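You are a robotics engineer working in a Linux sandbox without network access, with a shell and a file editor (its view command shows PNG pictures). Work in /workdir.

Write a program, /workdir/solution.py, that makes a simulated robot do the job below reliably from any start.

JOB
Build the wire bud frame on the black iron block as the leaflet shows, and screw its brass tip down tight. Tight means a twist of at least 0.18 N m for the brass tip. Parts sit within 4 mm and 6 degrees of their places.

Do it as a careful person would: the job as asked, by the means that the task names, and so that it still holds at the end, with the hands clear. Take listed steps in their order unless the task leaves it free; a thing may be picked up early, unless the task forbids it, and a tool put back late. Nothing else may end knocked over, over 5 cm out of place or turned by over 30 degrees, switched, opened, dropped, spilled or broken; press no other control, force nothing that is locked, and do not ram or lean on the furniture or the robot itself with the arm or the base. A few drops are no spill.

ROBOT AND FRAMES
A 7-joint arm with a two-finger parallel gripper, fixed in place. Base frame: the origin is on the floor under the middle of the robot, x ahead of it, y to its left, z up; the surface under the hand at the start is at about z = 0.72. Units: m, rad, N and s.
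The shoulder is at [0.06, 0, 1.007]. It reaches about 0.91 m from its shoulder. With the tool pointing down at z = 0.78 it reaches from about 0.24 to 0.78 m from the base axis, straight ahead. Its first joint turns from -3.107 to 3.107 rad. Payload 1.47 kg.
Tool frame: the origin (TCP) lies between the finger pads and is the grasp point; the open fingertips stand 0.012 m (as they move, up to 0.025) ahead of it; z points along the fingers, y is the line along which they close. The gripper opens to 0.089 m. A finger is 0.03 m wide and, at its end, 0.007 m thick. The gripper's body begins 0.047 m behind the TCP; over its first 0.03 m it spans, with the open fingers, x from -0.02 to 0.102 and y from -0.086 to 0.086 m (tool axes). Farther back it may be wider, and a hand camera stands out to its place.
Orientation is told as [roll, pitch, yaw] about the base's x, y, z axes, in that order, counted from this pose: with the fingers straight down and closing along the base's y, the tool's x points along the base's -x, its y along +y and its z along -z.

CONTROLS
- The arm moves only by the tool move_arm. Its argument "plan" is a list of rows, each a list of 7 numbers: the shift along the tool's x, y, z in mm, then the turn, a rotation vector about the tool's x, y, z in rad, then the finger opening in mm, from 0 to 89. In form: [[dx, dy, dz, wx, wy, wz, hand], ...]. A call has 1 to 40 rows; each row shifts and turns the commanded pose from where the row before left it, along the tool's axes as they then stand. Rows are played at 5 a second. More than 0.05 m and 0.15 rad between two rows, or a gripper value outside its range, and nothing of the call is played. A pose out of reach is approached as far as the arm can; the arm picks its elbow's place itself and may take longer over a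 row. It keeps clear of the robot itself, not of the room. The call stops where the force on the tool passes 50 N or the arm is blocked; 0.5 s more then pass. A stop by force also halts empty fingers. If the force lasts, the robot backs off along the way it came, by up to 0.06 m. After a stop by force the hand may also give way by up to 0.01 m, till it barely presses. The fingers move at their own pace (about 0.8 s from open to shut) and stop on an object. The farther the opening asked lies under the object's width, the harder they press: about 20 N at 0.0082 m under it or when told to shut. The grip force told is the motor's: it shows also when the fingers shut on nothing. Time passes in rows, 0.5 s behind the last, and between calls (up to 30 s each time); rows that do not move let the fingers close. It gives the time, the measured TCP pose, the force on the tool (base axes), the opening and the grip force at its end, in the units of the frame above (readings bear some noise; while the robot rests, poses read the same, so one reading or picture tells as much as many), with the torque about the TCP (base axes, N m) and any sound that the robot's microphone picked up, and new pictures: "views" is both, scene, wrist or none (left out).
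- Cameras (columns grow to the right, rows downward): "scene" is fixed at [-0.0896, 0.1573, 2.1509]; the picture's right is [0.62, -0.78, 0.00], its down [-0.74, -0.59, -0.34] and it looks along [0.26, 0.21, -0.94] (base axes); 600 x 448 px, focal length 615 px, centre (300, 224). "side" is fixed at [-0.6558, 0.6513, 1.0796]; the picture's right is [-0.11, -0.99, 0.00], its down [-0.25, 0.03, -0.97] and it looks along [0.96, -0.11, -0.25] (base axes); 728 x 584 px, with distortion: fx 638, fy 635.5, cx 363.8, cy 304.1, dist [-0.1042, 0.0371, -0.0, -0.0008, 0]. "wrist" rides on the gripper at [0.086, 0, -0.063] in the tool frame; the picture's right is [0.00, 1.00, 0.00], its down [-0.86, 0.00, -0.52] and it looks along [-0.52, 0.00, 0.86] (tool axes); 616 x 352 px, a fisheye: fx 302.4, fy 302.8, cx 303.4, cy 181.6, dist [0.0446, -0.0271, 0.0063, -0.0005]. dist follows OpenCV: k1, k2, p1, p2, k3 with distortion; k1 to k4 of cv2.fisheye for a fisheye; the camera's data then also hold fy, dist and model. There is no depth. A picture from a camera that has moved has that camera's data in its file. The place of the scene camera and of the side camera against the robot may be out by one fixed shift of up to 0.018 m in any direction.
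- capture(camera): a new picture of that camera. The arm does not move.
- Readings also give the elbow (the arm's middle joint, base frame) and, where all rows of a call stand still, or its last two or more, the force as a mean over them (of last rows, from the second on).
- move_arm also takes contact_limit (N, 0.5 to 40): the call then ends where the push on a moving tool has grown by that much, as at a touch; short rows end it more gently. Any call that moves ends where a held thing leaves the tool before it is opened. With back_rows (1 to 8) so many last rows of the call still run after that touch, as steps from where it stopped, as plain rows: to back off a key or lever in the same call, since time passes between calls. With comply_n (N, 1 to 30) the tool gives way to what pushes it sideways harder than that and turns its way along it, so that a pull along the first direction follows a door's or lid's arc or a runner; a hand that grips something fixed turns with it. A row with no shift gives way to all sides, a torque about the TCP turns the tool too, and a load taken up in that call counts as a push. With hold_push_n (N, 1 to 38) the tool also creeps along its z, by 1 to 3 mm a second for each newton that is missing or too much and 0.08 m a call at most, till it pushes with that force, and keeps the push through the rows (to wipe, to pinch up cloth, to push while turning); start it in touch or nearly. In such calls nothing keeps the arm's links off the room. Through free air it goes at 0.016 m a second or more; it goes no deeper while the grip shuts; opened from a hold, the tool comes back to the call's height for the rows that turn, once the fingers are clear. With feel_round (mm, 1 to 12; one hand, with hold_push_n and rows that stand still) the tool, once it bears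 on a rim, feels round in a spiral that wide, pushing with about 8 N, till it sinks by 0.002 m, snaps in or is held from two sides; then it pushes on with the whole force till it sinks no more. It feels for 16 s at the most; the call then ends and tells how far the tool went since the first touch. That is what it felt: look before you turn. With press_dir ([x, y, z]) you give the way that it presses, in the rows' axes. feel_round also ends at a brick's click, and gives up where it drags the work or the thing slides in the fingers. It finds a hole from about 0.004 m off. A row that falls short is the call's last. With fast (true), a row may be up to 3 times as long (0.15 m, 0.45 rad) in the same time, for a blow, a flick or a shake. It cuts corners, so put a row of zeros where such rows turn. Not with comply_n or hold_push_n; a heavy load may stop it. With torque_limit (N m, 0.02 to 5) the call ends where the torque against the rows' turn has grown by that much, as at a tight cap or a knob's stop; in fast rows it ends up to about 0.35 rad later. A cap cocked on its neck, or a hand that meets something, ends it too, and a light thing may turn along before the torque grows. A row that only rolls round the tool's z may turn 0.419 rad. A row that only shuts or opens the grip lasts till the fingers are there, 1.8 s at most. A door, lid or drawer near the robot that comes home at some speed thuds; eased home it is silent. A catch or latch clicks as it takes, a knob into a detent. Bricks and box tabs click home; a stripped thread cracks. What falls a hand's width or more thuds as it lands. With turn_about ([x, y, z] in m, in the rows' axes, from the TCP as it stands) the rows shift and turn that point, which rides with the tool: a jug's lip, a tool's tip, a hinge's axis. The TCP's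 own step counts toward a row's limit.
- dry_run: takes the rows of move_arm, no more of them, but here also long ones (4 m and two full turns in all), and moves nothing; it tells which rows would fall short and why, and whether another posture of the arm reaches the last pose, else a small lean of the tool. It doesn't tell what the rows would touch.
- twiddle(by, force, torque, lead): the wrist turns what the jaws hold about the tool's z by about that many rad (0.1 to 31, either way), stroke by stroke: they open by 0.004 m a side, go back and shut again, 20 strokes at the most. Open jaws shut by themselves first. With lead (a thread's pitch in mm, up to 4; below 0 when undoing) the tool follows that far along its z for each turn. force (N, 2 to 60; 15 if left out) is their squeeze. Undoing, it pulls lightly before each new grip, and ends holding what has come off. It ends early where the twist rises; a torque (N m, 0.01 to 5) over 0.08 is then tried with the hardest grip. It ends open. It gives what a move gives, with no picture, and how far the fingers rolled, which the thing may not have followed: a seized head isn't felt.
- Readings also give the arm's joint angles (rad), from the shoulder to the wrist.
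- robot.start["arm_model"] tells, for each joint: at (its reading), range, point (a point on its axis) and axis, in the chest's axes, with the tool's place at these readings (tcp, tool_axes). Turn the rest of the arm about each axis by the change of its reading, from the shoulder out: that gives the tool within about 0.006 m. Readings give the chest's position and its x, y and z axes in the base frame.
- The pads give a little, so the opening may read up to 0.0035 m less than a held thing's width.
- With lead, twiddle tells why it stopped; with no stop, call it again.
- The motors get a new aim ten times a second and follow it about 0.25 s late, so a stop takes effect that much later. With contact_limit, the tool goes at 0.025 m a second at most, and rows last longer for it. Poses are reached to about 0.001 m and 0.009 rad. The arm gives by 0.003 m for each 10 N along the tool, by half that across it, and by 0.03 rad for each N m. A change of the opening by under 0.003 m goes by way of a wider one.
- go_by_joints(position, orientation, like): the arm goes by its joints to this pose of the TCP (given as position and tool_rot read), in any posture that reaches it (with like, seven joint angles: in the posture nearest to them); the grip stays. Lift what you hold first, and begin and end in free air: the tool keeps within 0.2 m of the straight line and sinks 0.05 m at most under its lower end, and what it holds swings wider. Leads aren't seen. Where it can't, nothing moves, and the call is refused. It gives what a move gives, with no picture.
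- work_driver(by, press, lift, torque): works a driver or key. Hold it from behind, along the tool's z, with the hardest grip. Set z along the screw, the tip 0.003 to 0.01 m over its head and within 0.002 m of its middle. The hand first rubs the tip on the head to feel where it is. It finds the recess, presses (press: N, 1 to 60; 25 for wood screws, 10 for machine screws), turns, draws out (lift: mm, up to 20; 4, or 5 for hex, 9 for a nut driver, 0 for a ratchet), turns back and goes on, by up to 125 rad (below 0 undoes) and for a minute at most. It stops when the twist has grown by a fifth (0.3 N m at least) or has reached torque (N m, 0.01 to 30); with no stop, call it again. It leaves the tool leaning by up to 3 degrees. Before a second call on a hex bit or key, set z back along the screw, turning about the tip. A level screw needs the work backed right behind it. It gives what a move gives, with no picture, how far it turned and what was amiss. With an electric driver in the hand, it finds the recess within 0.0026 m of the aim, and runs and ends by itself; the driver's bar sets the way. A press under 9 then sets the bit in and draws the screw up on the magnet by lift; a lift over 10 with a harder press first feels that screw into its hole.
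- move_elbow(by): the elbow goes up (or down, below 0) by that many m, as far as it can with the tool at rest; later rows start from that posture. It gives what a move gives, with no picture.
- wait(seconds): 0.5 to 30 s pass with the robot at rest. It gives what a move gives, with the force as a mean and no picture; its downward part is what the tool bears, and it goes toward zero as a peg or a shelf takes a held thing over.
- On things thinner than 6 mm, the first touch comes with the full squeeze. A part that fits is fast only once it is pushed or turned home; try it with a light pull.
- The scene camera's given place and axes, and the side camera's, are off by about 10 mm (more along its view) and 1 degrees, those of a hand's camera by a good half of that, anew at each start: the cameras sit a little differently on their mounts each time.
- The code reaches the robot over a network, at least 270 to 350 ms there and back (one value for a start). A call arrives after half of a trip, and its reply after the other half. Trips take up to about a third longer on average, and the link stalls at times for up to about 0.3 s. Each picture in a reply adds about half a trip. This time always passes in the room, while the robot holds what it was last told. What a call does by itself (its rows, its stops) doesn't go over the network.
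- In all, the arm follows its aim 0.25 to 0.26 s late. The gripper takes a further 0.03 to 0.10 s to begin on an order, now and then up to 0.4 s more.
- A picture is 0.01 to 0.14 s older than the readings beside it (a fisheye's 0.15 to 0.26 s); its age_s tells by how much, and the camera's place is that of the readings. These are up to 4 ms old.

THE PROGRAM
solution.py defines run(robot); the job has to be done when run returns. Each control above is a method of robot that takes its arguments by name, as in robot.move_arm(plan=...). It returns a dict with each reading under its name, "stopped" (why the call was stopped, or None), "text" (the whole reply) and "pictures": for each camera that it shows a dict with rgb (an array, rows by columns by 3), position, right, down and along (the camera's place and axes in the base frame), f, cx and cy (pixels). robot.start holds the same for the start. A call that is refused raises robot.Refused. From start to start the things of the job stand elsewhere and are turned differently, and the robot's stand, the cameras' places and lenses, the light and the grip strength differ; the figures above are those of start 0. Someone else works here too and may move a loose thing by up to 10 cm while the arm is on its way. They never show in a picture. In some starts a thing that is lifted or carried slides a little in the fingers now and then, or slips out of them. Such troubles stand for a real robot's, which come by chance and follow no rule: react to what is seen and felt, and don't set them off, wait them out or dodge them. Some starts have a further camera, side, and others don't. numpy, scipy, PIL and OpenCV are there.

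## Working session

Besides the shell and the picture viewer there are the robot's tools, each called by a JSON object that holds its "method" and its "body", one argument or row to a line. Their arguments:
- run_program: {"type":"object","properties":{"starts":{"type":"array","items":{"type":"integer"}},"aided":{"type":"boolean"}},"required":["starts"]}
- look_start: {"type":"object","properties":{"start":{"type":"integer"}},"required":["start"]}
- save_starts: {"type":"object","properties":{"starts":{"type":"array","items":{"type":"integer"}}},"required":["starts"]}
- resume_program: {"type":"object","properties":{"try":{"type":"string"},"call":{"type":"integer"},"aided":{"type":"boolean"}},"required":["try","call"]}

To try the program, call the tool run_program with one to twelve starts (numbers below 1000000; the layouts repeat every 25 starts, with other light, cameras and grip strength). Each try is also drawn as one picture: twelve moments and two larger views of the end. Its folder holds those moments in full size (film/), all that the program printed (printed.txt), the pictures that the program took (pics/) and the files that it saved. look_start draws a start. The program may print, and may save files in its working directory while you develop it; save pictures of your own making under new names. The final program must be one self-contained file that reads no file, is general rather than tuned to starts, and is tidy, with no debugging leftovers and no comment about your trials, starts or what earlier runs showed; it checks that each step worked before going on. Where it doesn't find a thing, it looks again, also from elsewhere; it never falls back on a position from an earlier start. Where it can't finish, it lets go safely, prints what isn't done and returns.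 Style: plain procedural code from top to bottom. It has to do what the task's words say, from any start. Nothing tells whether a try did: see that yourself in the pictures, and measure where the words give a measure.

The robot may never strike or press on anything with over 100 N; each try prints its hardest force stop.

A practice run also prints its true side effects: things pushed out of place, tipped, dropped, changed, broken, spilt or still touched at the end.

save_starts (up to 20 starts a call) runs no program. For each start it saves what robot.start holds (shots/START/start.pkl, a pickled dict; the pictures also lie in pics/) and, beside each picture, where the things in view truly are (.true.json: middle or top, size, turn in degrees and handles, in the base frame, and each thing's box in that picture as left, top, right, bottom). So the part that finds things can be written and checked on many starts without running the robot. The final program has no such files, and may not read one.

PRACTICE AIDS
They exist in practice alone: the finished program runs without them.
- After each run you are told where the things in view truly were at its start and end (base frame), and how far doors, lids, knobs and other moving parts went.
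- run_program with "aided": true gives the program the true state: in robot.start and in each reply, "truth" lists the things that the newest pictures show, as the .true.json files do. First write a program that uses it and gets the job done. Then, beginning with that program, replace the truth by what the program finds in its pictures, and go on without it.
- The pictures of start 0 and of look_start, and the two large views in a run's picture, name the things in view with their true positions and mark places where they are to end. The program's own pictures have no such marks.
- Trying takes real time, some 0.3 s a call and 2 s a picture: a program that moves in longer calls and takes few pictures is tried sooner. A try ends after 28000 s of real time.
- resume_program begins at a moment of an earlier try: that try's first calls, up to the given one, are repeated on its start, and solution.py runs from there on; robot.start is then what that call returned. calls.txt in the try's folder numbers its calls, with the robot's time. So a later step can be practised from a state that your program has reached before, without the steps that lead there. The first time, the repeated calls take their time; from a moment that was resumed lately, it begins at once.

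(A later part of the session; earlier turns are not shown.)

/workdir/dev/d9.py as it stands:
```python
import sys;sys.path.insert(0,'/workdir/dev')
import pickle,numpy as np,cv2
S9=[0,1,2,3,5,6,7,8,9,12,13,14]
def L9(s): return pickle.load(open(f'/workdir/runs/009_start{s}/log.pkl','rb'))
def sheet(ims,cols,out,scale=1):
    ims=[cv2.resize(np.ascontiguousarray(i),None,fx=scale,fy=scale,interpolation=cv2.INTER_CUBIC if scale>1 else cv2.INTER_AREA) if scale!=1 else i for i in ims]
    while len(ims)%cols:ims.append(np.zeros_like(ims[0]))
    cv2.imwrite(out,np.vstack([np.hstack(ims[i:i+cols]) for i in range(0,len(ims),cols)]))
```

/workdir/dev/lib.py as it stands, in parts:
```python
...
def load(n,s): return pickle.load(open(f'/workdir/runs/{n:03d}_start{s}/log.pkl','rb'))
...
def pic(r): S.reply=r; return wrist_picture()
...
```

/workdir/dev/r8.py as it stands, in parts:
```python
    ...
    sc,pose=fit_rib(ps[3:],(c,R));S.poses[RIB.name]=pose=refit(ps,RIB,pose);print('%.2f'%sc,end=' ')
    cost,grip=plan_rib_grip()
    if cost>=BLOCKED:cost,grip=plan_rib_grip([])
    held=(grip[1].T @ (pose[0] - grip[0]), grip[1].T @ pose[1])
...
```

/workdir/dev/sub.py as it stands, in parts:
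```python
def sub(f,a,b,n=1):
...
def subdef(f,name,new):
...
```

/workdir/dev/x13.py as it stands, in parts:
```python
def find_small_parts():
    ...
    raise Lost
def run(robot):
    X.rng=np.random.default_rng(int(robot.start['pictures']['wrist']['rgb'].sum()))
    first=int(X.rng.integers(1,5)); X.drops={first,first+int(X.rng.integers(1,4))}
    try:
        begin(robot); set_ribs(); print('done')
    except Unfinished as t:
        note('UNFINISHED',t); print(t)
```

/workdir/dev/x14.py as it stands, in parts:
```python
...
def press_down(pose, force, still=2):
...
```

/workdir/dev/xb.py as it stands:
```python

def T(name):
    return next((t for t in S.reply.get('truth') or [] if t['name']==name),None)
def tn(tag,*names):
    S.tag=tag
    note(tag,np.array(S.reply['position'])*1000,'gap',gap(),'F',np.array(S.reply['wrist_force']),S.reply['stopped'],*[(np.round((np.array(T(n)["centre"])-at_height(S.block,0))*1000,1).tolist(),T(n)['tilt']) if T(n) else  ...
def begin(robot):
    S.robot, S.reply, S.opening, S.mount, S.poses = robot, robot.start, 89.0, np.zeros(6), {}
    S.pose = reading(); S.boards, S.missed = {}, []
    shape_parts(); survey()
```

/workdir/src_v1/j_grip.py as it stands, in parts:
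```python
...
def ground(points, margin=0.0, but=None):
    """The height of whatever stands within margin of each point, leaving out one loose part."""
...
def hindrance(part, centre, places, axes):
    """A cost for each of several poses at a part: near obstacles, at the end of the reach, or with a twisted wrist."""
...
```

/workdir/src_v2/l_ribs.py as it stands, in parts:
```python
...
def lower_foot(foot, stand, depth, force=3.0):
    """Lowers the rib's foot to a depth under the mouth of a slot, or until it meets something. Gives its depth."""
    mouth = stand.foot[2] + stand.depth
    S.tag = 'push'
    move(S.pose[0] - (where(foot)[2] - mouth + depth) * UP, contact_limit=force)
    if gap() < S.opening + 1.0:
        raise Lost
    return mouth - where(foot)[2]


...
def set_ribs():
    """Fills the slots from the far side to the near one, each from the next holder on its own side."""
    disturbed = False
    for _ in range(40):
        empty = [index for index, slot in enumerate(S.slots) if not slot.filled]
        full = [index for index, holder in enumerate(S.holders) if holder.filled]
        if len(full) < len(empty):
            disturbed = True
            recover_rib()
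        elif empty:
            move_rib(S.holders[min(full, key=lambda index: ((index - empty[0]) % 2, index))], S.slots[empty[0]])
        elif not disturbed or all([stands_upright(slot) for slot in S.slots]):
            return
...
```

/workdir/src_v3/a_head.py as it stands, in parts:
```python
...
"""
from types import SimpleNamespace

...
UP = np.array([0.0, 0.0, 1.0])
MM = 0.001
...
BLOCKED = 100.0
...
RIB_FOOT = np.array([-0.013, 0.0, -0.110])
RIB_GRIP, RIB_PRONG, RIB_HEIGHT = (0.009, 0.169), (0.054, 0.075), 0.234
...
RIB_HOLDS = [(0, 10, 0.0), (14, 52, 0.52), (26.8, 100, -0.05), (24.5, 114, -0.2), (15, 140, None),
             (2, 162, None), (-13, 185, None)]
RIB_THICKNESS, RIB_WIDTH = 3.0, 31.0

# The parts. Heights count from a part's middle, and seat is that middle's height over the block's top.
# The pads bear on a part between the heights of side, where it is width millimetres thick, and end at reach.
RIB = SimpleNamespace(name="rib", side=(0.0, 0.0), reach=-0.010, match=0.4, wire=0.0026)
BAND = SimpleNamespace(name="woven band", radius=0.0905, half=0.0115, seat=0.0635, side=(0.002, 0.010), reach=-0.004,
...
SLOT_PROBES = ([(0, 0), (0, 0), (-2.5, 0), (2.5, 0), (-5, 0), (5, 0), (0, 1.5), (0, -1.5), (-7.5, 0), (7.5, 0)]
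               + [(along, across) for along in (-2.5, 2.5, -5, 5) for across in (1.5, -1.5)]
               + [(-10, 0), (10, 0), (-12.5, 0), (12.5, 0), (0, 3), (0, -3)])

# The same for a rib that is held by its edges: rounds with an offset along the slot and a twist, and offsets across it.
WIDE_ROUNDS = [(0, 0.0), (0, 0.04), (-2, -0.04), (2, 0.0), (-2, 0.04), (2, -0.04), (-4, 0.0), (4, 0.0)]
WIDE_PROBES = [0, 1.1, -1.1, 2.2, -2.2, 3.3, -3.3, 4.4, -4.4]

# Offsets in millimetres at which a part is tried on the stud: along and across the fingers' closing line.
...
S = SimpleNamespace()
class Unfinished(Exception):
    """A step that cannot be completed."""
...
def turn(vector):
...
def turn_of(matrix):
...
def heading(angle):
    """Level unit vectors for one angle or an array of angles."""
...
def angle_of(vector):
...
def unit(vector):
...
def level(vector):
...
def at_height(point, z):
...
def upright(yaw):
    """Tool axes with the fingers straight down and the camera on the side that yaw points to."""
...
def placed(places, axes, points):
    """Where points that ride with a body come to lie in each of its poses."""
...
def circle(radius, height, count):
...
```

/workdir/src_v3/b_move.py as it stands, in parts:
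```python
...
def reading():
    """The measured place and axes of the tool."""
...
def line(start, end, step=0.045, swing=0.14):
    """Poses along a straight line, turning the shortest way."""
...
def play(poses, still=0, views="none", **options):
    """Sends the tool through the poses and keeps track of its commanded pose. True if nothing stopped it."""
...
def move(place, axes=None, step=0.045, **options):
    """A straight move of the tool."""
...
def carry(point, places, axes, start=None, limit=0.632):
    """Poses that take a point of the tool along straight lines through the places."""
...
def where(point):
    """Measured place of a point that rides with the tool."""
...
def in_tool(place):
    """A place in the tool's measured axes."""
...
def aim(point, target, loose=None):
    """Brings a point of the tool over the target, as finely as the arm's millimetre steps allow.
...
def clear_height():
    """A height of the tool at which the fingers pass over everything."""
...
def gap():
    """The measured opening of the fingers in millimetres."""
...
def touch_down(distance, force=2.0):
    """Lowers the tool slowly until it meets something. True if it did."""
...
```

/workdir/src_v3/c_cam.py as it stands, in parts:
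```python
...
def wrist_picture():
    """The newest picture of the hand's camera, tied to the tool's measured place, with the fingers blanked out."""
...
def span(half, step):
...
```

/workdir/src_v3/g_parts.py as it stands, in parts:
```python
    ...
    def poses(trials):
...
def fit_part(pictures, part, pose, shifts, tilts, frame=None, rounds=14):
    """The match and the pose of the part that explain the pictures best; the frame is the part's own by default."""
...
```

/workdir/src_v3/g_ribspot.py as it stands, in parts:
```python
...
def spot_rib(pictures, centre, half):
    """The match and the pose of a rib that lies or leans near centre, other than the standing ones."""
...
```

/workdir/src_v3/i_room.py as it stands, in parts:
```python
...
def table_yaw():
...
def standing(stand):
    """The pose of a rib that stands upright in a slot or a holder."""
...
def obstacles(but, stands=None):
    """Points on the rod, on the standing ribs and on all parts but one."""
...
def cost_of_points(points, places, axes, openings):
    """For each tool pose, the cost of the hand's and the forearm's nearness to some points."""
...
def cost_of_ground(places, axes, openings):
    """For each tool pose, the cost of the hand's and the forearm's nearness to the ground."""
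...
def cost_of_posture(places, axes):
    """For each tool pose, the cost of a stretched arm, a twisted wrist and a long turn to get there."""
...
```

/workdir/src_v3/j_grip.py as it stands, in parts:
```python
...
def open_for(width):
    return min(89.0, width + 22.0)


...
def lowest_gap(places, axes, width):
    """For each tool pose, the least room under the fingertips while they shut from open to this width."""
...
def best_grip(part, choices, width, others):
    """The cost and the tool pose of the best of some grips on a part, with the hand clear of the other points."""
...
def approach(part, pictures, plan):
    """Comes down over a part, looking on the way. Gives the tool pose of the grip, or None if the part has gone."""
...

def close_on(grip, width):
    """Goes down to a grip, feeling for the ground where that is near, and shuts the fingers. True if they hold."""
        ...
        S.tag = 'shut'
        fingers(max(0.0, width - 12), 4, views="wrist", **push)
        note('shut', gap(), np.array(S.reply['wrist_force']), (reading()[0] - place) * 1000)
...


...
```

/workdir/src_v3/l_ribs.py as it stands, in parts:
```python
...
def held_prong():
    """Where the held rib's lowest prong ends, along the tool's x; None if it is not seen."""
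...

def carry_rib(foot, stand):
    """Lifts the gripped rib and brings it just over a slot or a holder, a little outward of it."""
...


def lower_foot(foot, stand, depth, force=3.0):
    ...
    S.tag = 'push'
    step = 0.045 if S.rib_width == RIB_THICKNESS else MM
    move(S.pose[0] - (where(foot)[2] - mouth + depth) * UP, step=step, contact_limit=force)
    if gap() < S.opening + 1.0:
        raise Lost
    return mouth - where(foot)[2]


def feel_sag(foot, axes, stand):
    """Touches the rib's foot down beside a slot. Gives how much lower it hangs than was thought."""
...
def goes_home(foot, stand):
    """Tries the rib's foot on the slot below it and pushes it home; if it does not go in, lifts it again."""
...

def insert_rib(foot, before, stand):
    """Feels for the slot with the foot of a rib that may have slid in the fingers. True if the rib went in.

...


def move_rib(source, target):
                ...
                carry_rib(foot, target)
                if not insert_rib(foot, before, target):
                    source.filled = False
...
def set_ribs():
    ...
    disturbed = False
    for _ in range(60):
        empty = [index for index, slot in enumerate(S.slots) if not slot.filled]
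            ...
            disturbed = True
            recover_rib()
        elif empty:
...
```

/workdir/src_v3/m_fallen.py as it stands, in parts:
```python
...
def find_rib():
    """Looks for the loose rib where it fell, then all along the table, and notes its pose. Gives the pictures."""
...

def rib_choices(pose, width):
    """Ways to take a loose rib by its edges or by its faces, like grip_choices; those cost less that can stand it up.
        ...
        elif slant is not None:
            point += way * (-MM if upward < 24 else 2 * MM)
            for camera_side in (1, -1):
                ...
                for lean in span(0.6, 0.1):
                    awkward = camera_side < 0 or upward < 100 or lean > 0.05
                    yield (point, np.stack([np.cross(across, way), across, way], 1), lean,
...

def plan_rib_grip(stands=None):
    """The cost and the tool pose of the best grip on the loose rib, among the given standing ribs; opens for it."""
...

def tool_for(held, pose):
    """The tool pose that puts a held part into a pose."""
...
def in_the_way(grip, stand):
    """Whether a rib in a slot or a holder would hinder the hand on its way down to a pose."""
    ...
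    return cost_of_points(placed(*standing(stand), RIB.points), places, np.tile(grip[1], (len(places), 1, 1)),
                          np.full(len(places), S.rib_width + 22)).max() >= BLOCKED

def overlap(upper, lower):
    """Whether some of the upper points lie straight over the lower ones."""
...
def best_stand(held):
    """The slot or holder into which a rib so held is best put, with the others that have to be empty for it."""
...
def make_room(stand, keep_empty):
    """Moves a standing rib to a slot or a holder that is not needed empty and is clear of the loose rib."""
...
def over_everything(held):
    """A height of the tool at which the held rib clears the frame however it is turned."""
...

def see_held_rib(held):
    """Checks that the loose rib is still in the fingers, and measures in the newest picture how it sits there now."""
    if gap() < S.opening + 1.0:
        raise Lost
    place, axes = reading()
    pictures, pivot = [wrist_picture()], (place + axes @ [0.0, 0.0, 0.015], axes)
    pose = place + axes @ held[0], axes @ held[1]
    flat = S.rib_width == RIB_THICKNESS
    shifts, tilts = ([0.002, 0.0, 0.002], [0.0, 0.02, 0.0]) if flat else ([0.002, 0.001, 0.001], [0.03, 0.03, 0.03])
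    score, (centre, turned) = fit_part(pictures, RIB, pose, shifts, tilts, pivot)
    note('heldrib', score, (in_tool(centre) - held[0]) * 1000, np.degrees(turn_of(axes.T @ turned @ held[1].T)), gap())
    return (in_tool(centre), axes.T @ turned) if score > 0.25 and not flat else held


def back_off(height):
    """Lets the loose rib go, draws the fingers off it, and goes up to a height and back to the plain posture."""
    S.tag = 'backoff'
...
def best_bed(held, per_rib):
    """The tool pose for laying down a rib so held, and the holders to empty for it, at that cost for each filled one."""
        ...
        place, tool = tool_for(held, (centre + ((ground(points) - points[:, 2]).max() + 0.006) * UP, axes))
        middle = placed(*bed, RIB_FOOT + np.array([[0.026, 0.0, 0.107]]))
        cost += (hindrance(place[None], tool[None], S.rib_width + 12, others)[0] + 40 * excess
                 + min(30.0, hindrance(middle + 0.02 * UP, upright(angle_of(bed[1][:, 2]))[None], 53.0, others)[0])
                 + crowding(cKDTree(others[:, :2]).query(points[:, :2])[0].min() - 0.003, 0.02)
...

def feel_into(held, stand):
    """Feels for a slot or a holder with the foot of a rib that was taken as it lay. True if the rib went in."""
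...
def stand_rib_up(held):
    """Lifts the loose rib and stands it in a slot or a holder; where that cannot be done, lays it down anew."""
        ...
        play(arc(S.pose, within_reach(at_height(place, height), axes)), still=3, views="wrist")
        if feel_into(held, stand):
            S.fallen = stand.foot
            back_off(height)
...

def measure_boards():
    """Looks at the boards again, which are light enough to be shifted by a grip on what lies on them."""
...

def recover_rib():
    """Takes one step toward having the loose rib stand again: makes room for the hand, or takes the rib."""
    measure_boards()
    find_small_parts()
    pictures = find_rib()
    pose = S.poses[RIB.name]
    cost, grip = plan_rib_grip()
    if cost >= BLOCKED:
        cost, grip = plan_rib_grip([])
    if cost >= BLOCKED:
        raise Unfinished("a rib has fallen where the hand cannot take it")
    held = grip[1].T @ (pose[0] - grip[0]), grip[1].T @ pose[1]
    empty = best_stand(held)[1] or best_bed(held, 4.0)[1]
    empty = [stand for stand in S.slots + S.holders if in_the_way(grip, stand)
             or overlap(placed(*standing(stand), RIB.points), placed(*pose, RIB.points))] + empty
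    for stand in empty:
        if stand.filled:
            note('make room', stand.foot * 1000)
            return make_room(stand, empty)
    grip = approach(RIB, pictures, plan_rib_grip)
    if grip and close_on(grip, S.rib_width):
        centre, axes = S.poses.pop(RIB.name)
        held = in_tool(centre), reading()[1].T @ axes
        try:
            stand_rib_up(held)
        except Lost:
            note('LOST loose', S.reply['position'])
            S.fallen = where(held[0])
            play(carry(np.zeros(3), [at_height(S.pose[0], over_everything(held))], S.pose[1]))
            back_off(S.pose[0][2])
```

View /tmp/a.png

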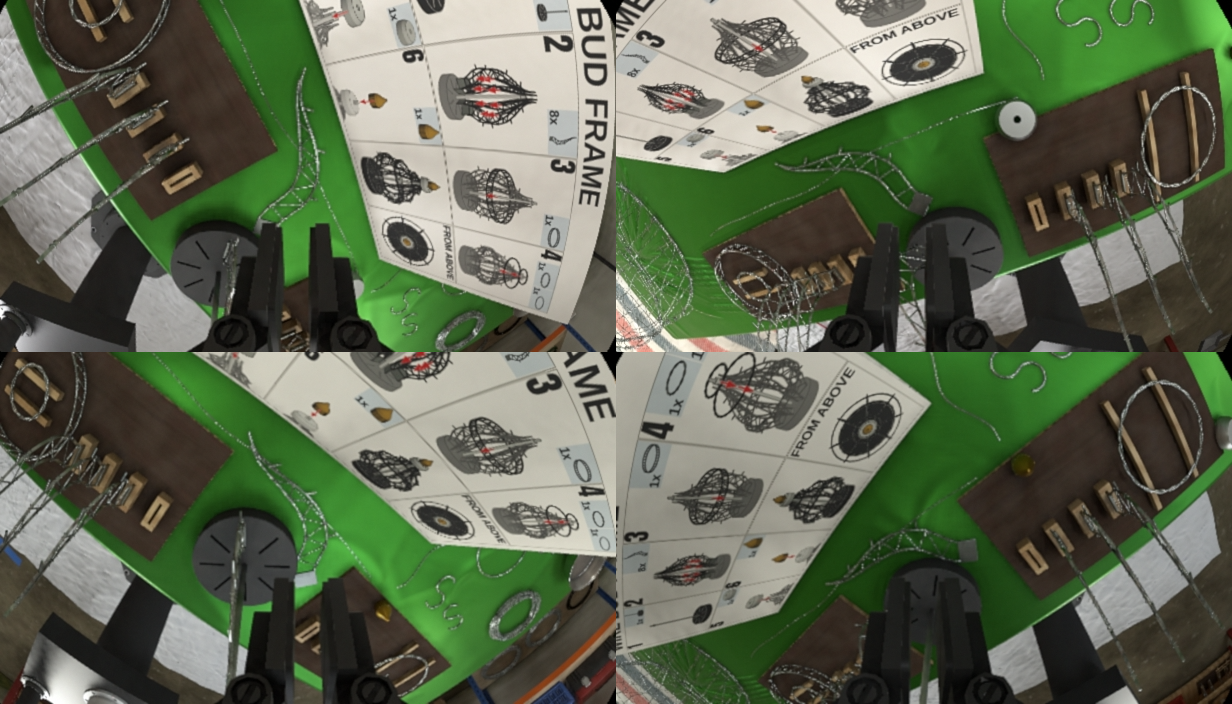

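```bash
cd /workdir && cat dev/sub.py && python3 - <<'EOF'
exec(open('dev/sub.py').read())
sub('src/a_head.py','''# The same for a rib that is held by its edges: rounds with an offset along the slot and a twist, and offsets across it.
WIDE_ROUNDS = [(0, 0.0), (0, 0.04), (-2, -0.04), (2, 0.0), (-2, 0.04), (2, -0.04), (-4, 0.0), (4, 0.0)]
WIDE_PROBES = [0, 1.1, -1.1, 2.2, -2.2, 3.3, -3.3, 4.4, -4.4]
''','''# A rib that is held by its edges is slid over its slot instead: the twists that are tried, and the side to start from.
SLOT_SLIDES = [(0.0, 1), (0.06, -1), (-0.06, 1), (0.0, -1)]
''')
sub('src/a_head.py','RIB_THICKNESS, RIB_WIDTH = 3.0, 31.0\n','''RIB_THICKNESS, RIB_WIDTH = 3.0, 31.0

# How far the fingers reach past its round wires: enough to lift it, or only enough to drag it.
FIRM_BITE, SLIGHT_BITE = 0.002, -0.001
''')
# face-grip insertion for any tool axes
sub('src/l_ribs.py','''    step = 0.045 if S.rib_width == RIB_THICKNESS else MM
    move(S.pose[0] - (where(foot)[2] - mouth + depth) * UP, step=step, contact_limit=force)
    if gap() < S.opening + 1.0:
        raise Lost
''','''    move(S.pose[0] - (where(foot)[2] - mouth + depth) * UP, contact_limit=force)
    check_rib()
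''')
sub('src/l_ribs.py','''def carry_rib(foot, stand):''','''def check_rib():
    if gap() < S.opening + 1.0:
        raise Lost


def carry_rib(foot, stand):''')
subdef('src/l_ribs.py','insert_rib','''def insert_rib(foot, square, stand, before=None):
    """Feels for the slot with the foot of a rib that is held by its faces. True if the rib went in.

    square are the tool's axes for an upright rib; before is where the prong was seen when the rib was gripped.
    """
    outward, aside = heading(stand.yaw), heading(stand.yaw + np.pi / 2)
    mouth, slid = stand.foot + stand.depth * UP, 0.0
    sag = max(0.0, feel_sag(foot, square, stand))
    for along, across in SLOT_PROBES:
        now = None if before is None else held_prong()
        slid = slid if now is None else now - before
        shift = 1.6 * (slid - 0.26 * sag) * (max(abs(slid), sag / 3) > 0.7 * MM) + along * MM
        point = foot + (shift * outward - sag * UP) @ square
        axes = turn(aside * max(0.0, shift - 0.002) / RIB_GRIP[1]) @ square
        target = mouth + across * MM * aside
        S.tag = 'aim'
        play(carry(point, [target + 0.005 * UP], axes, limit=0.643), still=2)
        aim(point, target, outward)
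        note('probe', along, across, 'slid', slid * 1000, 'sag', sag * 1000, 'shift', shift * 1000)
        if goes_home(point, stand):
            return True
    return False
''')
sub('src/l_ribs.py','insert_rib(foot, before, target)','insert_rib(foot, upright(target.yaw), target, before)')
sub('src/l_ribs.py','for _ in range(60):','for _ in range(40):')
f='src/m_fallen.py'
sub(f,'def rib_choices(pose, width):','def rib_choices(pose, width, bite=FIRM_BITE):')
sub(f,'point += way * (-MM if upward < 24 else 2 * MM)','point += way * (SLIGHT_BITE if upward < 24 else bite)')
sub(f,'upward < 100 or lean > 0.05','upward < 100 or lean > 0.15')
subdef(f,'plan_rib_grip','''def plan_rib_grip(pose, bite, stands=None):
    """The cost and the tool pose of the best grip on a loose rib, among the given standing ribs; opens for it."""
    others = np.vstack([obstacles(RIB, stands), placed(*pose, RIB.points)])
    cost, grip, width = min(((*best_grip(RIB, rib_choices(pose, width, bite), width, others), width)
                             for width in (RIB_WIDTH, RIB_THICKNESS)), key=lambda plan: plan[0])
    S.opening, S.rib_width = open_for(width), width
    return cost, grip
''')
subdef(f,'see_held_rib','''def see_held_rib(held):
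    """Checks that the loose rib is still in the fingers, and measures in the newest picture how it sits there now.

    It counts as having stayed in its plane unless another pose fits clearly better.
    """
    check_rib()
    if S.rib_width == RIB_THICKNESS:
        return held
    place, axes = reading()
    pictures, pose = [wrist_picture()], (place + axes @ held[0], axes @ held[1])
    plane = fit_part(pictures, RIB, pose, [0.002, 0.0, 0.002], [0.0, 0.03, 0.0])
    free = fit_part(pictures, RIB, pose, [0.002, 0.001, 0.001], [0.03, 0.03, 0.03], (where(0.012 * UP), axes))
    score, (centre, turned) = plane if plane[0] > 0.85 * free[0] else free
    note('heldrib', plane[0], free[0], (in_tool(centre) - held[0]) * 1000, np.degrees(turn_of(axes.T @ turned @ held[1].T)), gap())
    return (in_tool(centre), axes.T @ turned) if score > 0.25 else held
''')
sub(f,'''        middle = placed(*bed, RIB_FOOT + np.array([[0.026, 0.0, 0.107]]))
''','''        place = place + max(0.0, 0.004 - lowest_gap(place[None], tool[None], S.rib_width)[0]) * UP
        middle, square, _, _ = min(rib_choices(bed, RIB_WIDTH), key=lambda choice: choice[3])
''')
sub(f,'''hindrance(middle + 0.02 * UP, upright(angle_of(bed[1][:, 2]))[None], 53.0, others)[0])''','''hindrance((middle - 0.022 * square[:, 2])[None], square[None], 53.0, others)[0])''')
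subdef(f,'feel_into','''def press_down(pose, force, still):
    """Moves the tool to a pose while it creeps up or down to keep a light downward push."""
    play(line(S.pose, pose, 0.002), still, hold_push_n=force, press_dir=(-UP @ S.pose[1]).tolist())
    check_rib()


def slides_under(point, floor, way, steps, force):
    """Slides a point of the held rib along under a light push, a millimetre at a time. True if it drops under floor."""
    for _ in range(steps):
        note('slide', (where(point)[2] - floor) * 1000)
        if where(point)[2] >= floor:
            press_down((S.pose[0] + MM * way, S.pose[1]), force, 3)
    return where(point)[2] < floor


def slide_rib_in(held, stand):
    """Finds the slot with one corner of the foot of a rib that is held by its edges. True if the rib went in."""
    outward, aside = heading(stand.yaw), heading(stand.yaw + np.pi / 2)
    mouth = stand.foot + stand.depth * UP
    for twist, side in SLOT_SLIDES:
        held = see_held_rib(held)
        corner = held[0] + held[1] @ (RIB_FOOT + [0.015, 0.0, 0.0])
        axes = turn(UP * twist) @ tool_for(held, standing(stand))[1]
        start = mouth + 0.012 * outward + 0.006 * side * aside
        S.tag = 'slide'
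        play(carry(corner, [at_height(start, where(corner)[2]), start + 0.01 * UP], turn(0.2 * aside) @ axes,
                   limit=0.645), still=2)
        touch_down(0.02, 1.5)
        press_down(S.pose, 2.0, 4)
        top = max(where(corner)[2], mouth[2] - 0.002)
        note('top', twist, (where(corner) - mouth) @ standing(stand)[1] * 1000)
        if (slides_under(corner, top - 1.5 * MM, -side * aside, 12, 2.0)
                and slides_under(corner, top - 0.008, outward, 9, 3.0)):
            press_down((where(corner) - axes @ corner, axes), 4.0, 12)
            note('sunk', (top - where(corner)[2]) * 1000, gap())
            if where(corner)[2] < top - 0.013:
                return True
        move(S.pose[0] + (top + 0.01 - where(corner)[2]) * UP, step=0.005, still=3, views="wrist")
    return False
''')
sub(f,'''        if feel_into(held, stand):
''','''        foot = held[0] + held[1] @ RIB_FOOT
        if slide_rib_in(held, stand) if S.rib_width == RIB_WIDTH else insert_rib(foot, axes, stand):
''')
sub(f,'def measure_boards():','''def drag_rib(grip):
    """Draws a rib that lies too flat to be lifted by its wires along the ground, to where its foot can be taken."""
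    centre, axes = S.poses[RIB.name]
    points = placed(centre, axes, np.vstack([RIB.points, RIB_FOOT + circle(0.015, 0.0, 2)]))
    plans = []
    for shift in np.vstack([circle(distance, 0.0, 12)[1:] for distance in (0.025, 0.05, 0.08)]):
        swept = points + np.linspace(0.4, 1, 4)[:, None, None] * shift
        if (ground(swept, -0.002) < swept[..., 2] + 0.004).all() and shift @ heading(table_yaw()) > -0.03:
            cost = hindrance((grip[0] + shift + 0.004 * UP)[None], grip[1][None], RIB_WIDTH + 12, obstacles(RIB))[0]
            plans.append((cost + plan_rib_grip((centre + shift, axes), FIRM_BITE, [])[0] + 100 * np.linalg.norm(shift), shift))
    cost, shift = min(plans, key=lambda plan: plan[0], default=(BLOCKED, None))
    note('drag', cost, shift, len(plans))
    if cost >= BLOCKED:
        raise Unfinished("a rib has fallen where the hand cannot take it")
    S.opening, S.rib_width = open_for(RIB_WIDTH), RIB_WIDTH
    if close_on(grip, RIB_WIDTH, 0.0):
        S.tag = 'drag'
        move(S.pose[0] + shift, step=0.003, still=2, hold_push_n=1.5)
        S.poses[RIB.name] = centre + level(S.pose[0] - grip[0]), axes
        back_off(clear_height() + 0.05)


def measure_boards():''')
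subdef(f,'recover_rib','''def recover_rib():
    """Takes one step toward having the loose rib stand again: makes room for the hand, or drags or takes the rib."""
    measure_boards()
    find_small_parts()
    pictures = find_rib()
    pose = S.poses[RIB.name]
    for bite, stands in ((FIRM_BITE, None), (FIRM_BITE, []), (SLIGHT_BITE, None), (SLIGHT_BITE, [])):
        cost, grip = plan_rib_grip(pose, bite, stands)
        if cost < BLOCKED:
            break
    else:
        raise Unfinished("a rib has fallen where the hand cannot take it")
    empty = [stand for stand in S.slots + S.holders if in_the_way(grip, stand)
             or overlap(placed(*standing(stand), RIB.points), placed(*pose, RIB.points))]
    if bite == FIRM_BITE:
        empty += best_stand(held_by(grip, pose))[1] or best_bed(held_by(grip, pose), 4.0)[1]
    for stand in empty:
        if stand.filled:
            note('make room', stand.foot * 1000)
            return make_room(stand, empty)
    grip = approach(RIB, pictures, lambda: plan_rib_grip(S.poses[RIB.name], bite))
    if grip and bite == SLIGHT_BITE:
        drag_rib(grip)
    elif grip and close_on(grip, S.rib_width):
        held = held_by(grip if S.rib_width == RIB_THICKNESS else reading(), S.poses.pop(RIB.name))
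        try:
            stand_rib_up(held)
        except Lost:
            note('LOST loose', S.reply['position'])
            S.fallen = where(held[0])
            play(carry(np.zeros(3), [at_height(S.pose[0], over_everything(held))], S.pose[1]))
            back_off(S.pose[0][2])
''')
sub(f,'def tool_for(held, pose):','''def held_by(tool, pose):
    """A part's pose in the axes of a tool pose."""
    return (pose[0] - tool[0]) @ tool[1], tool[1].T @ pose[1]


def tool_for(held, pose):''')
sub('src/j_grip.py','def close_on(grip, width):','def close_on(grip, width, squeeze=12.0):')
sub('src/j_grip.py','max(0.0, width - 12), 4','max(0.0, width - squeeze), 4')
EOF
python3 - <<'EOF'
s=open('/workdir/dev/x13.py').read()
s=s.replace("def run(robot):","""_recover=recover_rib
def recover_rib():
    if S.reply['time_s']>1500: raise Unfinished('time')
    _recover()
def run(robot):""")
open('/workdir/dev/x13.py','w').write(s)
EOF
cat > dev/w9.py <<'EOF'
exec(open('dev/lib.py').read())
def note(*a):
    if a[0]!='plan': print(' '.join(np.array2string(x, precision=2, suppress_small=True) if isinstance(x, np.ndarray) else f'{x:.2f}' if isinstance(x, (float,np.floating)) else str(x) for x in a))
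def close_on(*a): return False
for s in (153,167):
    L=load(30,s); i=max(i for i,r in enumerate(L) if r['tag']=='ribstereo' and r['pictures']); r=L[i]; vars(S).update(r['state']); S.reply=r
    t=min([t for t in r['truth'] if t['name']=='wire rib'],key=lambda t:t['centre'][2])
    P=[pic(q) for q in L[i-5:i+1] if q['pictures']]
    sc,pose=spot_rib(P,np.array(t['centre']),.2); S.poses['rib']=pose; print(s,sc,pose[0])
    t0=time.time()
    print([plan_rib_grip(pose,b,st)[0] for b in (FIRM_BITE,SLIGHT_BITE) for st in (None,[])])
    cost,grip=plan_rib_grip(pose,SLIGHT_BITE)
    try: drag_rib(grip)
    except Unfinished as e: print(e)
    print(time.time()-t0)
L=load(30,159)
for i in (66,101,141):
    r=L[i]; vars(S).update(r['state']); S.reply=r; pose=S.poses['rib']
    cost,grip=plan_rib_grip(pose,FIRM_BITE); print(i,cost,(held_by(pose,grip)[0]-RIB_FOOT)*1000); best_stand(held_by(grip,pose)); best_bed(held_by(grip,pose),4.)
EOF
python3 dev/w9.py
```

```text
def sub(f,a,b,n=1):
    s=open(f).read(); assert s.count(a)>=1,(f,a)
    assert n==0 or s.count(a)==n,(f,a,s.count(a))
    open(f,'w').write(s.replace(a,b))
def subdef(f,name,new):
    import re
    s=open(f).read(); m=re.search(r'^def '+name+r'\(.*?(?=^\n\n|\Z)',s,re.S|re.M); assert m,(f,name)
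    open(f,'w').write(s[:m.start()]+new.lstrip('\n')+s[m.end():])
rough [49.53 41.22 21.99 21.71 20.05 19.58 17.48 16.03]
153 0.7777932631309801 [0.37 0.62 0.72]
[np.float64(118.83389515410906), np.float64(118.83389515410906), np.float64(34.77254253888349), np.float64(34.77254253888349)]
drag 40.00 [0.   0.03 0.  ] 9
6.745218515396118
rough [47.35 34.63 18.19 17.99 16.2  15.09 14.76 14.12]
167 0.738659024328264 [0.68 0.01 0.72]
[np.float64(116.56805733797867), np.float64(116.56805733797867), np.float64(116.56206733297986), np.float64(116.56206733297986)]
drag 19.74 [ 0.02 -0.01  0.  ] 4
4.109847545623779
66 26.276137819712183 [17.13 18.09 57.89]
stand 100.00 None []
bed [10.99 13.17 13.21 13.29] [274.64 604.84 776.28]
101 25.95541714424591 [12.37 16.73 49.41]
stand 100.00 None []
bed [ 3.69 13.7  13.74 13.82] [272.42 595.43 776.55]
141 2.2267809060982855 [26.94 14.14 97.43]
stand 0.94 [350.31 469.49 725.78] [False, False, False]
bed [ 3.51 13.37 13.41 13.49] [294.29 639.42 760.8 ]
```

```bash
cd /workdir && cat > dev/w10.py <<'EOF'
exec(open('dev/lib.py').read())
s=167
L=load(30,s); i=max(i for i,r in enumerate(L) if r['tag']=='ribstereo' and r['pictures']); r=L[i]; vars(S).update(r['state']); S.reply=r
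t=min([t for t in r['truth'] if t['name']=='wire rib'],key=lambda t:t['centre'][2])
P=[pic(q) for q in L[i-5:i+1] if q['pictures']]
sc,pose=spot_rib(P,np.array(t['centre']),.2); S.poses['rib']=pose; print(s,sc,pose[0]*1000,t, S.block,S.leaflet)
others = np.vstack([obstacles(RIB, []), placed(*pose, RIB.points)])
for c in rib_choices(pose,31.,SLIGHT_BITE):
    if abs(c[2])<.01:
        cost,g=best_grip(RIB,[c],31.,others)
        if g is None: continue
        pl,ax=g[0][None],g[1][None]; o=np.array([53.])
        print(((c[0]-pose[0])@pose[1]-RIB_FOOT)*1000,'r %.0f'%(np.linalg.norm(level(c[0]-S.block))*1000),'c0 %.1f cost %.1f'%(c[3],cost),'ground',cost_of_ground(pl,ax,o),'pts',cost_of_points(others,pl,ax,o),'post',cost_of_posture(pl,ax),'gap',lowest_gap(pl,ax,31.)*1000,'hind',hindrance(pl,ax,53.,others), g[0][2]*1000)
EOF
python3 dev/w10.py
```

```text
167 0.738659024328264 [684.28  10.4  723.83] {'name': 'wire rib', 'centre': [0.688, 0.017, 0.723], 'size': [0.087, 0.003, 0.234], 'yaw': -32.0, 'tilt': 90, 'foot_top_z': [0.72, 0.725]} [0.59 0.02 0.75] (array([0.76, 0.05, 0.72]), np.float64(0.1350176338894496))
[ 0.01 -1.   10.01] r 97 c0 20.0 cost 133.6 ground [0.] pts [0.] post [1.64] gap [2.5] hind [1.65] 776.8415104004179
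[ 0.01 -1.   10.01] r 97 c0 20.0 cost 132.9 ground [0.] pts [0.] post [0.87] gap [2.5] hind [0.87] 776.8415104004179
[14.01 -1.   52.01] r 90 c0 24.2 cost 137.4 ground [0.] pts [0.02] post [1.21] gap [2.5] hind [1.23] 776.8415104004179
[14.01 -1.   52.01] r 90 c0 24.2 cost 138.4 ground [0.] pts [0.02] post [2.18] gap [2.5] hind [2.2] 776.8415104004179
[ 26.81  -1.   100.01] r 103 c0 0.4 cost 117.1 ground [0.42] pts [2.63] post [1.65] gap [2.5] hind [4.7] 774.3685859383261
[ 26.81  -1.   100.01] r 103 c0 20.4 cost 134.8 ground [0.42] pts [0.51] post [0.85] gap [2.5] hind [1.78] 774.3685859383261
[ 24.51  -1.   114.01] r 106 c0 1.6 cost 221.9 ground [0.42] pts [106.15] post [1.76] gap [2.5] hind [108.34] 774.3685859383261
[ 24.51  -1.   114.01] r 106 c0 21.6 cost 136.6 ground [0.42] pts [1.21] post [0.74] gap [2.5] hind [2.37] 774.3685859383261
```

```bash
cd /workdir && python3 - <<'EOF'
exec(open('dev/sub.py').read())
sub('src/j_grip.py','return min(89.0, width + 22.0)','return min(89.0, width + (14.0 if width == RIB_WIDTH else 22.0))')
sub('src/m_fallen.py','np.full(len(places), S.rib_width + 22)','np.full(len(places), open_for(S.rib_width))')
sub('src/m_fallen.py','''hindrance((middle - 0.022 * square[:, 2])[None], square[None], 53.0, others)[0])''','''hindrance((middle - 0.022 * square[:, 2])[None], square[None], open_for(RIB_WIDTH), others)[0])''')
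sub('dev/r8.py','cost,grip=plan_rib_grip()','cost,grip=plan_rib_grip(pose,FIRM_BITE)')
sub('dev/r8.py','cost,grip=plan_rib_grip([])','cost,grip=plan_rib_grip(pose,FIRM_BITE,[])')
EOF
python3 dev/w9.py | head -9; (python3 dev/r8.py 0 > /tmp/r80 & python3 dev/r8.py 1 > /tmp/r81; wait); cat /tmp/r80 /tmp/r81 | sed 's/plan rib 3.0 cost [0-9]\{3\}[^|]*| //g; s/ gap[^|]*|/|/g' | cut -c1-200
```

```text
rough [49.53 41.22 21.99 21.71 20.05 19.58 17.48 16.03]
153 0.7777932631309801 [0.37 0.62 0.72]
[np.float64(120.03270321328918), np.float64(120.03270321328918), np.float64(35.57310632339679), np.float64(35.57310632339679)]
drag 40.80 [0.   0.03 0.  ] 9
4.778841972351074
rough [47.35 34.63 18.19 17.99 16.2  15.09 14.76 14.12]
167 0.738659024328264 [0.68 0.01 0.72]
[np.float64(116.43859218726048), np.float64(116.43859218726048), np.float64(116.43260218226168), np.float64(116.43260218226168)]
drag 20.64 [ 0.02 -0.01  0.  ] 4
1 20 0.92 plan rib 31.00 cost 113.13 112.45| plan rib 31.00 cost 25.11 24.76| stand 3.81 [456.35 294.84 724.95] [False, False, False] | at [18. 60.] block 1 0 6s
3 38 0.84 plan rib 31.00 cost 11.47 5.69| stand 0.99 [269.66 483.76 726.39] [False, False, False] | at [ 23. 115.] block 0 1 6s
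4 77 0.79 plan rib 31.00 cost 14.87 5.99| stand 1.11 [563.8  -10.63 725.84] [False, False] | at [ 26. 102.] block 0 0 7s
5 40 0.79 plan rib 31.00 cost 2.51 1.42| stand 1.12 [600.84  -6.43 726.15] [False, False] | at [27. 98.] block 0 0 7s
9 82 0.90 plan rib 31.00 cost 1.67 1.41| stand 1.19 [350.53 469.16 725.85] [False, False] | at [28. 97.] block 0 0 7s
10 45 0.43 plan rib 3.00 cost 33.16 33.03| stand 100.00 None [] | bed [41.14 41.18 41.69 53.09] [536.69 198.11 784.13] | at [-12.  18.] block 0 0 15s
7 66 0.25 plan rib 31.00 cost 640.24 7.70| plan rib 3.00 cost 4.15 4.00| stand 0.08 [609.08 102.36 728.84] [False] | at [-13. 199.] block 0 0 9s
1 31 0.89 plan rib 31.00 cost 24.66 22.50| stand 100.00 None [] | bed [15.84 15.93 16.13 16.29] [602.56 142.24 781.22] | at [-1.  6.] block 0 0 11s
4 46 0.86 plan rib 31.00 cost 1.88 1.70| stand 0.98 [563.8  -10.63 725.84] [False, False] | at [ 25. 118.] block 0 0 6s
5 19 0.82 plan rib 31.00 cost 137.14 135.97| plan rib 31.00 cost 25.49 25.24| stand 100.00 None [] | bed [15.6  17.04 42.49 42.51] [675.81 178.55 776.65] | at [15. 54.] block 1 1 12s
9 49 0.85 plan rib 31.00 cost 25.74 25.18| stand 100.00 None [] | bed [ 6.39 16.5  16.54 16.62] [272.55 595.2  776.63] | at [13. 50.] block 0 0 15s
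11 70 0.63 plan rib 31.00 cost 23.56 21.89| stand 100.00 None [] | bed [4.44 4.48 5.02 8.3 ] [218.32 549.23 797.11] | at [ 0. 15.] block 0 0 14s
7 55 0.14 plan rib 31.00 cost 7.98 4.53| plan rib 3.00 cost 5.44 4.10| stand 0.08 [609.08 102.36 728.84] [False] | at [  7. 176.] block 0 1 7s
```

```bash
cd /workdir && sed -i 's/o=np.array(\[53.\])/o=np.array([45.])/; s/hindrance(pl,ax,53.,others), g\[0\]\[2\]\*1000)/hindrance(pl,ax,45.,others), g[0][2]*1000, (ground(placed(pl,ax,box_points(hand_boxes(o))[0,0]),.003).max()-.72)*1000, np.linalg.norm((placed(pl,ax,box_points(hand_boxes(o))[0,0])-S.block)[0,:,:2],axis=1).min())/' dev/w10.py && python3 dev/w10.py
```

```text
167 0.738659024328264 [684.28  10.4  723.83] {'name': 'wire rib', 'centre': [0.688, 0.017, 0.723], 'size': [0.087, 0.003, 0.234], 'yaw': -32.0, 'tilt': 90, 'foot_top_z': [0.72, 0.725]} [0.59 0.02 0.75] (array([0.76, 0.05, 0.72]), np.float64(0.1350176338894496))
[ 0.01 -1.   10.01] r 97 c0 20.0 cost 133.7 ground [0.01] pts [0.] post [1.64] gap [2.5] hind [1.65] 776.8415104004179 30.22695190179048 0.0654445967379499
[ 0.01 -1.   10.01] r 97 c0 20.0 cost 132.9 ground [0.01] pts [0.] post [0.87] gap [2.5] hind [0.88] 776.8415104004179 30.22695190179048 0.06544459673794992
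[14.01 -1.   52.01] r 90 c0 24.2 cost 137.4 ground [0.01] pts [0.02] post [1.21] gap [2.5] hind [1.24] 776.8415104004179 30.22695190179048 0.057701970391005754
[14.01 -1.   52.01] r 90 c0 24.2 cost 138.4 ground [0.01] pts [0.02] post [2.18] gap [2.5] hind [2.21] 776.8415104004179 30.22695190179048 0.057701970391005754
[ 26.81  -1.   100.01] r 103 c0 0.4 cost 116.8 ground [0.42] pts [2.37] post [1.65] gap [2.5] hind [4.44] 775.5443974520042 30.22695190179048 0.0718734997341739
[ 26.81  -1.   100.01] r 103 c0 20.4 cost 134.7 ground [0.42] pts [0.41] post [0.85] gap [2.5] hind [1.69] 775.5443974520042 30.22695190179048 0.07161969215863208
[ 24.51  -1.   114.01] r 106 c0 1.6 cost 252.4 ground [0.01] pts [136.45] post [1.75] gap [2.5] hind [138.2] 746.8415104004177 0.22695190179045088 0.08201187012587945
[ 24.51  -1.   114.01] r 106 c0 21.6 cost 285.9 ground [121.41] pts [138.51] post [0.75] gap [2.5] hind [260.67] 746.8415104004177 0.22695190179045088 0.07420646681589152
```

```bash
cd /workdir && python3 - <<'EOF'
exec(open('dev/sub.py').read())
subdef('src/m_fallen.py','rib_choices','''def rib_choices(pose, width, bite=FIRM_BITE):
    """Ways to take a loose rib by its edges or by its faces, like grip_choices; those cost less that can stand it up.

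    The fingers have to reach well past round wires, while the foot's square edges hold at once.
    """
    way = -np.sign(pose[1][2, 1]) * pose[1][:, 1] if abs(pose[1][2, 1]) < 0.995 else -UP
    asides = [0.0] if bite == FIRM_BITE else span(0.003, 0.003)
    for outward, upward, slant in RIB_HOLDS:
        point = pose[0] + pose[1] @ (RIB_FOOT + np.array([outward, 0, upward]) * MM)
        if width == RIB_THICKNESS:
            for angle, camera_side in product(span(np.pi, np.pi / 12), (0, np.pi)):
                square = pose[1] @ turn([0, angle, 0]) @ upright(camera_side)
                yield point, square, 0.0, 4 + 3 * abs(angle) + 25 * (abs(angle) > 0.9 or upward < 100)
        elif slant is not None:
            point += way * (SLIGHT_BITE if upward < 24 else bite)
            for camera_side, lean, aside in product((1, -1), span(0.6, 0.1), asides):
                across = unit(np.cross(way, camera_side * pose[1] @ [np.sin(slant), 0, np.cos(slant)]))
                awkward = bite == FIRM_BITE and (camera_side < 0 or upward < 100 or lean > 0.15)
                yield (point + aside * across, np.stack([np.cross(across, way), across, way], 1), lean,
                       10 * abs(lean) + 8 * abs(slant) + 20 * awkward)
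''')
sub('src/a_head.py','from types import','from itertools import product\nfrom types import')
EOF
python3 dev/w9.py | head -9; ./mk.sh dev/xb.py dev/x13.py
```

```text
rough [49.53 41.22 21.99 21.71 20.05 19.58 17.48 16.03]
153 0.7777932631309801 [0.37 0.62 0.72]
[np.float64(120.03270321328918), np.float64(120.03270321328918), np.float64(15.411258135390625), np.float64(15.411258135390625)]
drag 40.31 [ 0.04 -0.03  0.  ] 9
9.941158294677734
rough [47.35 34.63 18.19 17.99 16.2  15.09 14.76 14.12]
167 0.738659024328264 [0.68 0.01 0.72]
[np.float64(116.43859218726048), np.float64(116.43859218726048), np.float64(12.489814921765088), np.float64(12.489814921765088)]
drag 19.79 [ 0.02 -0.01  0.  ] 4
```

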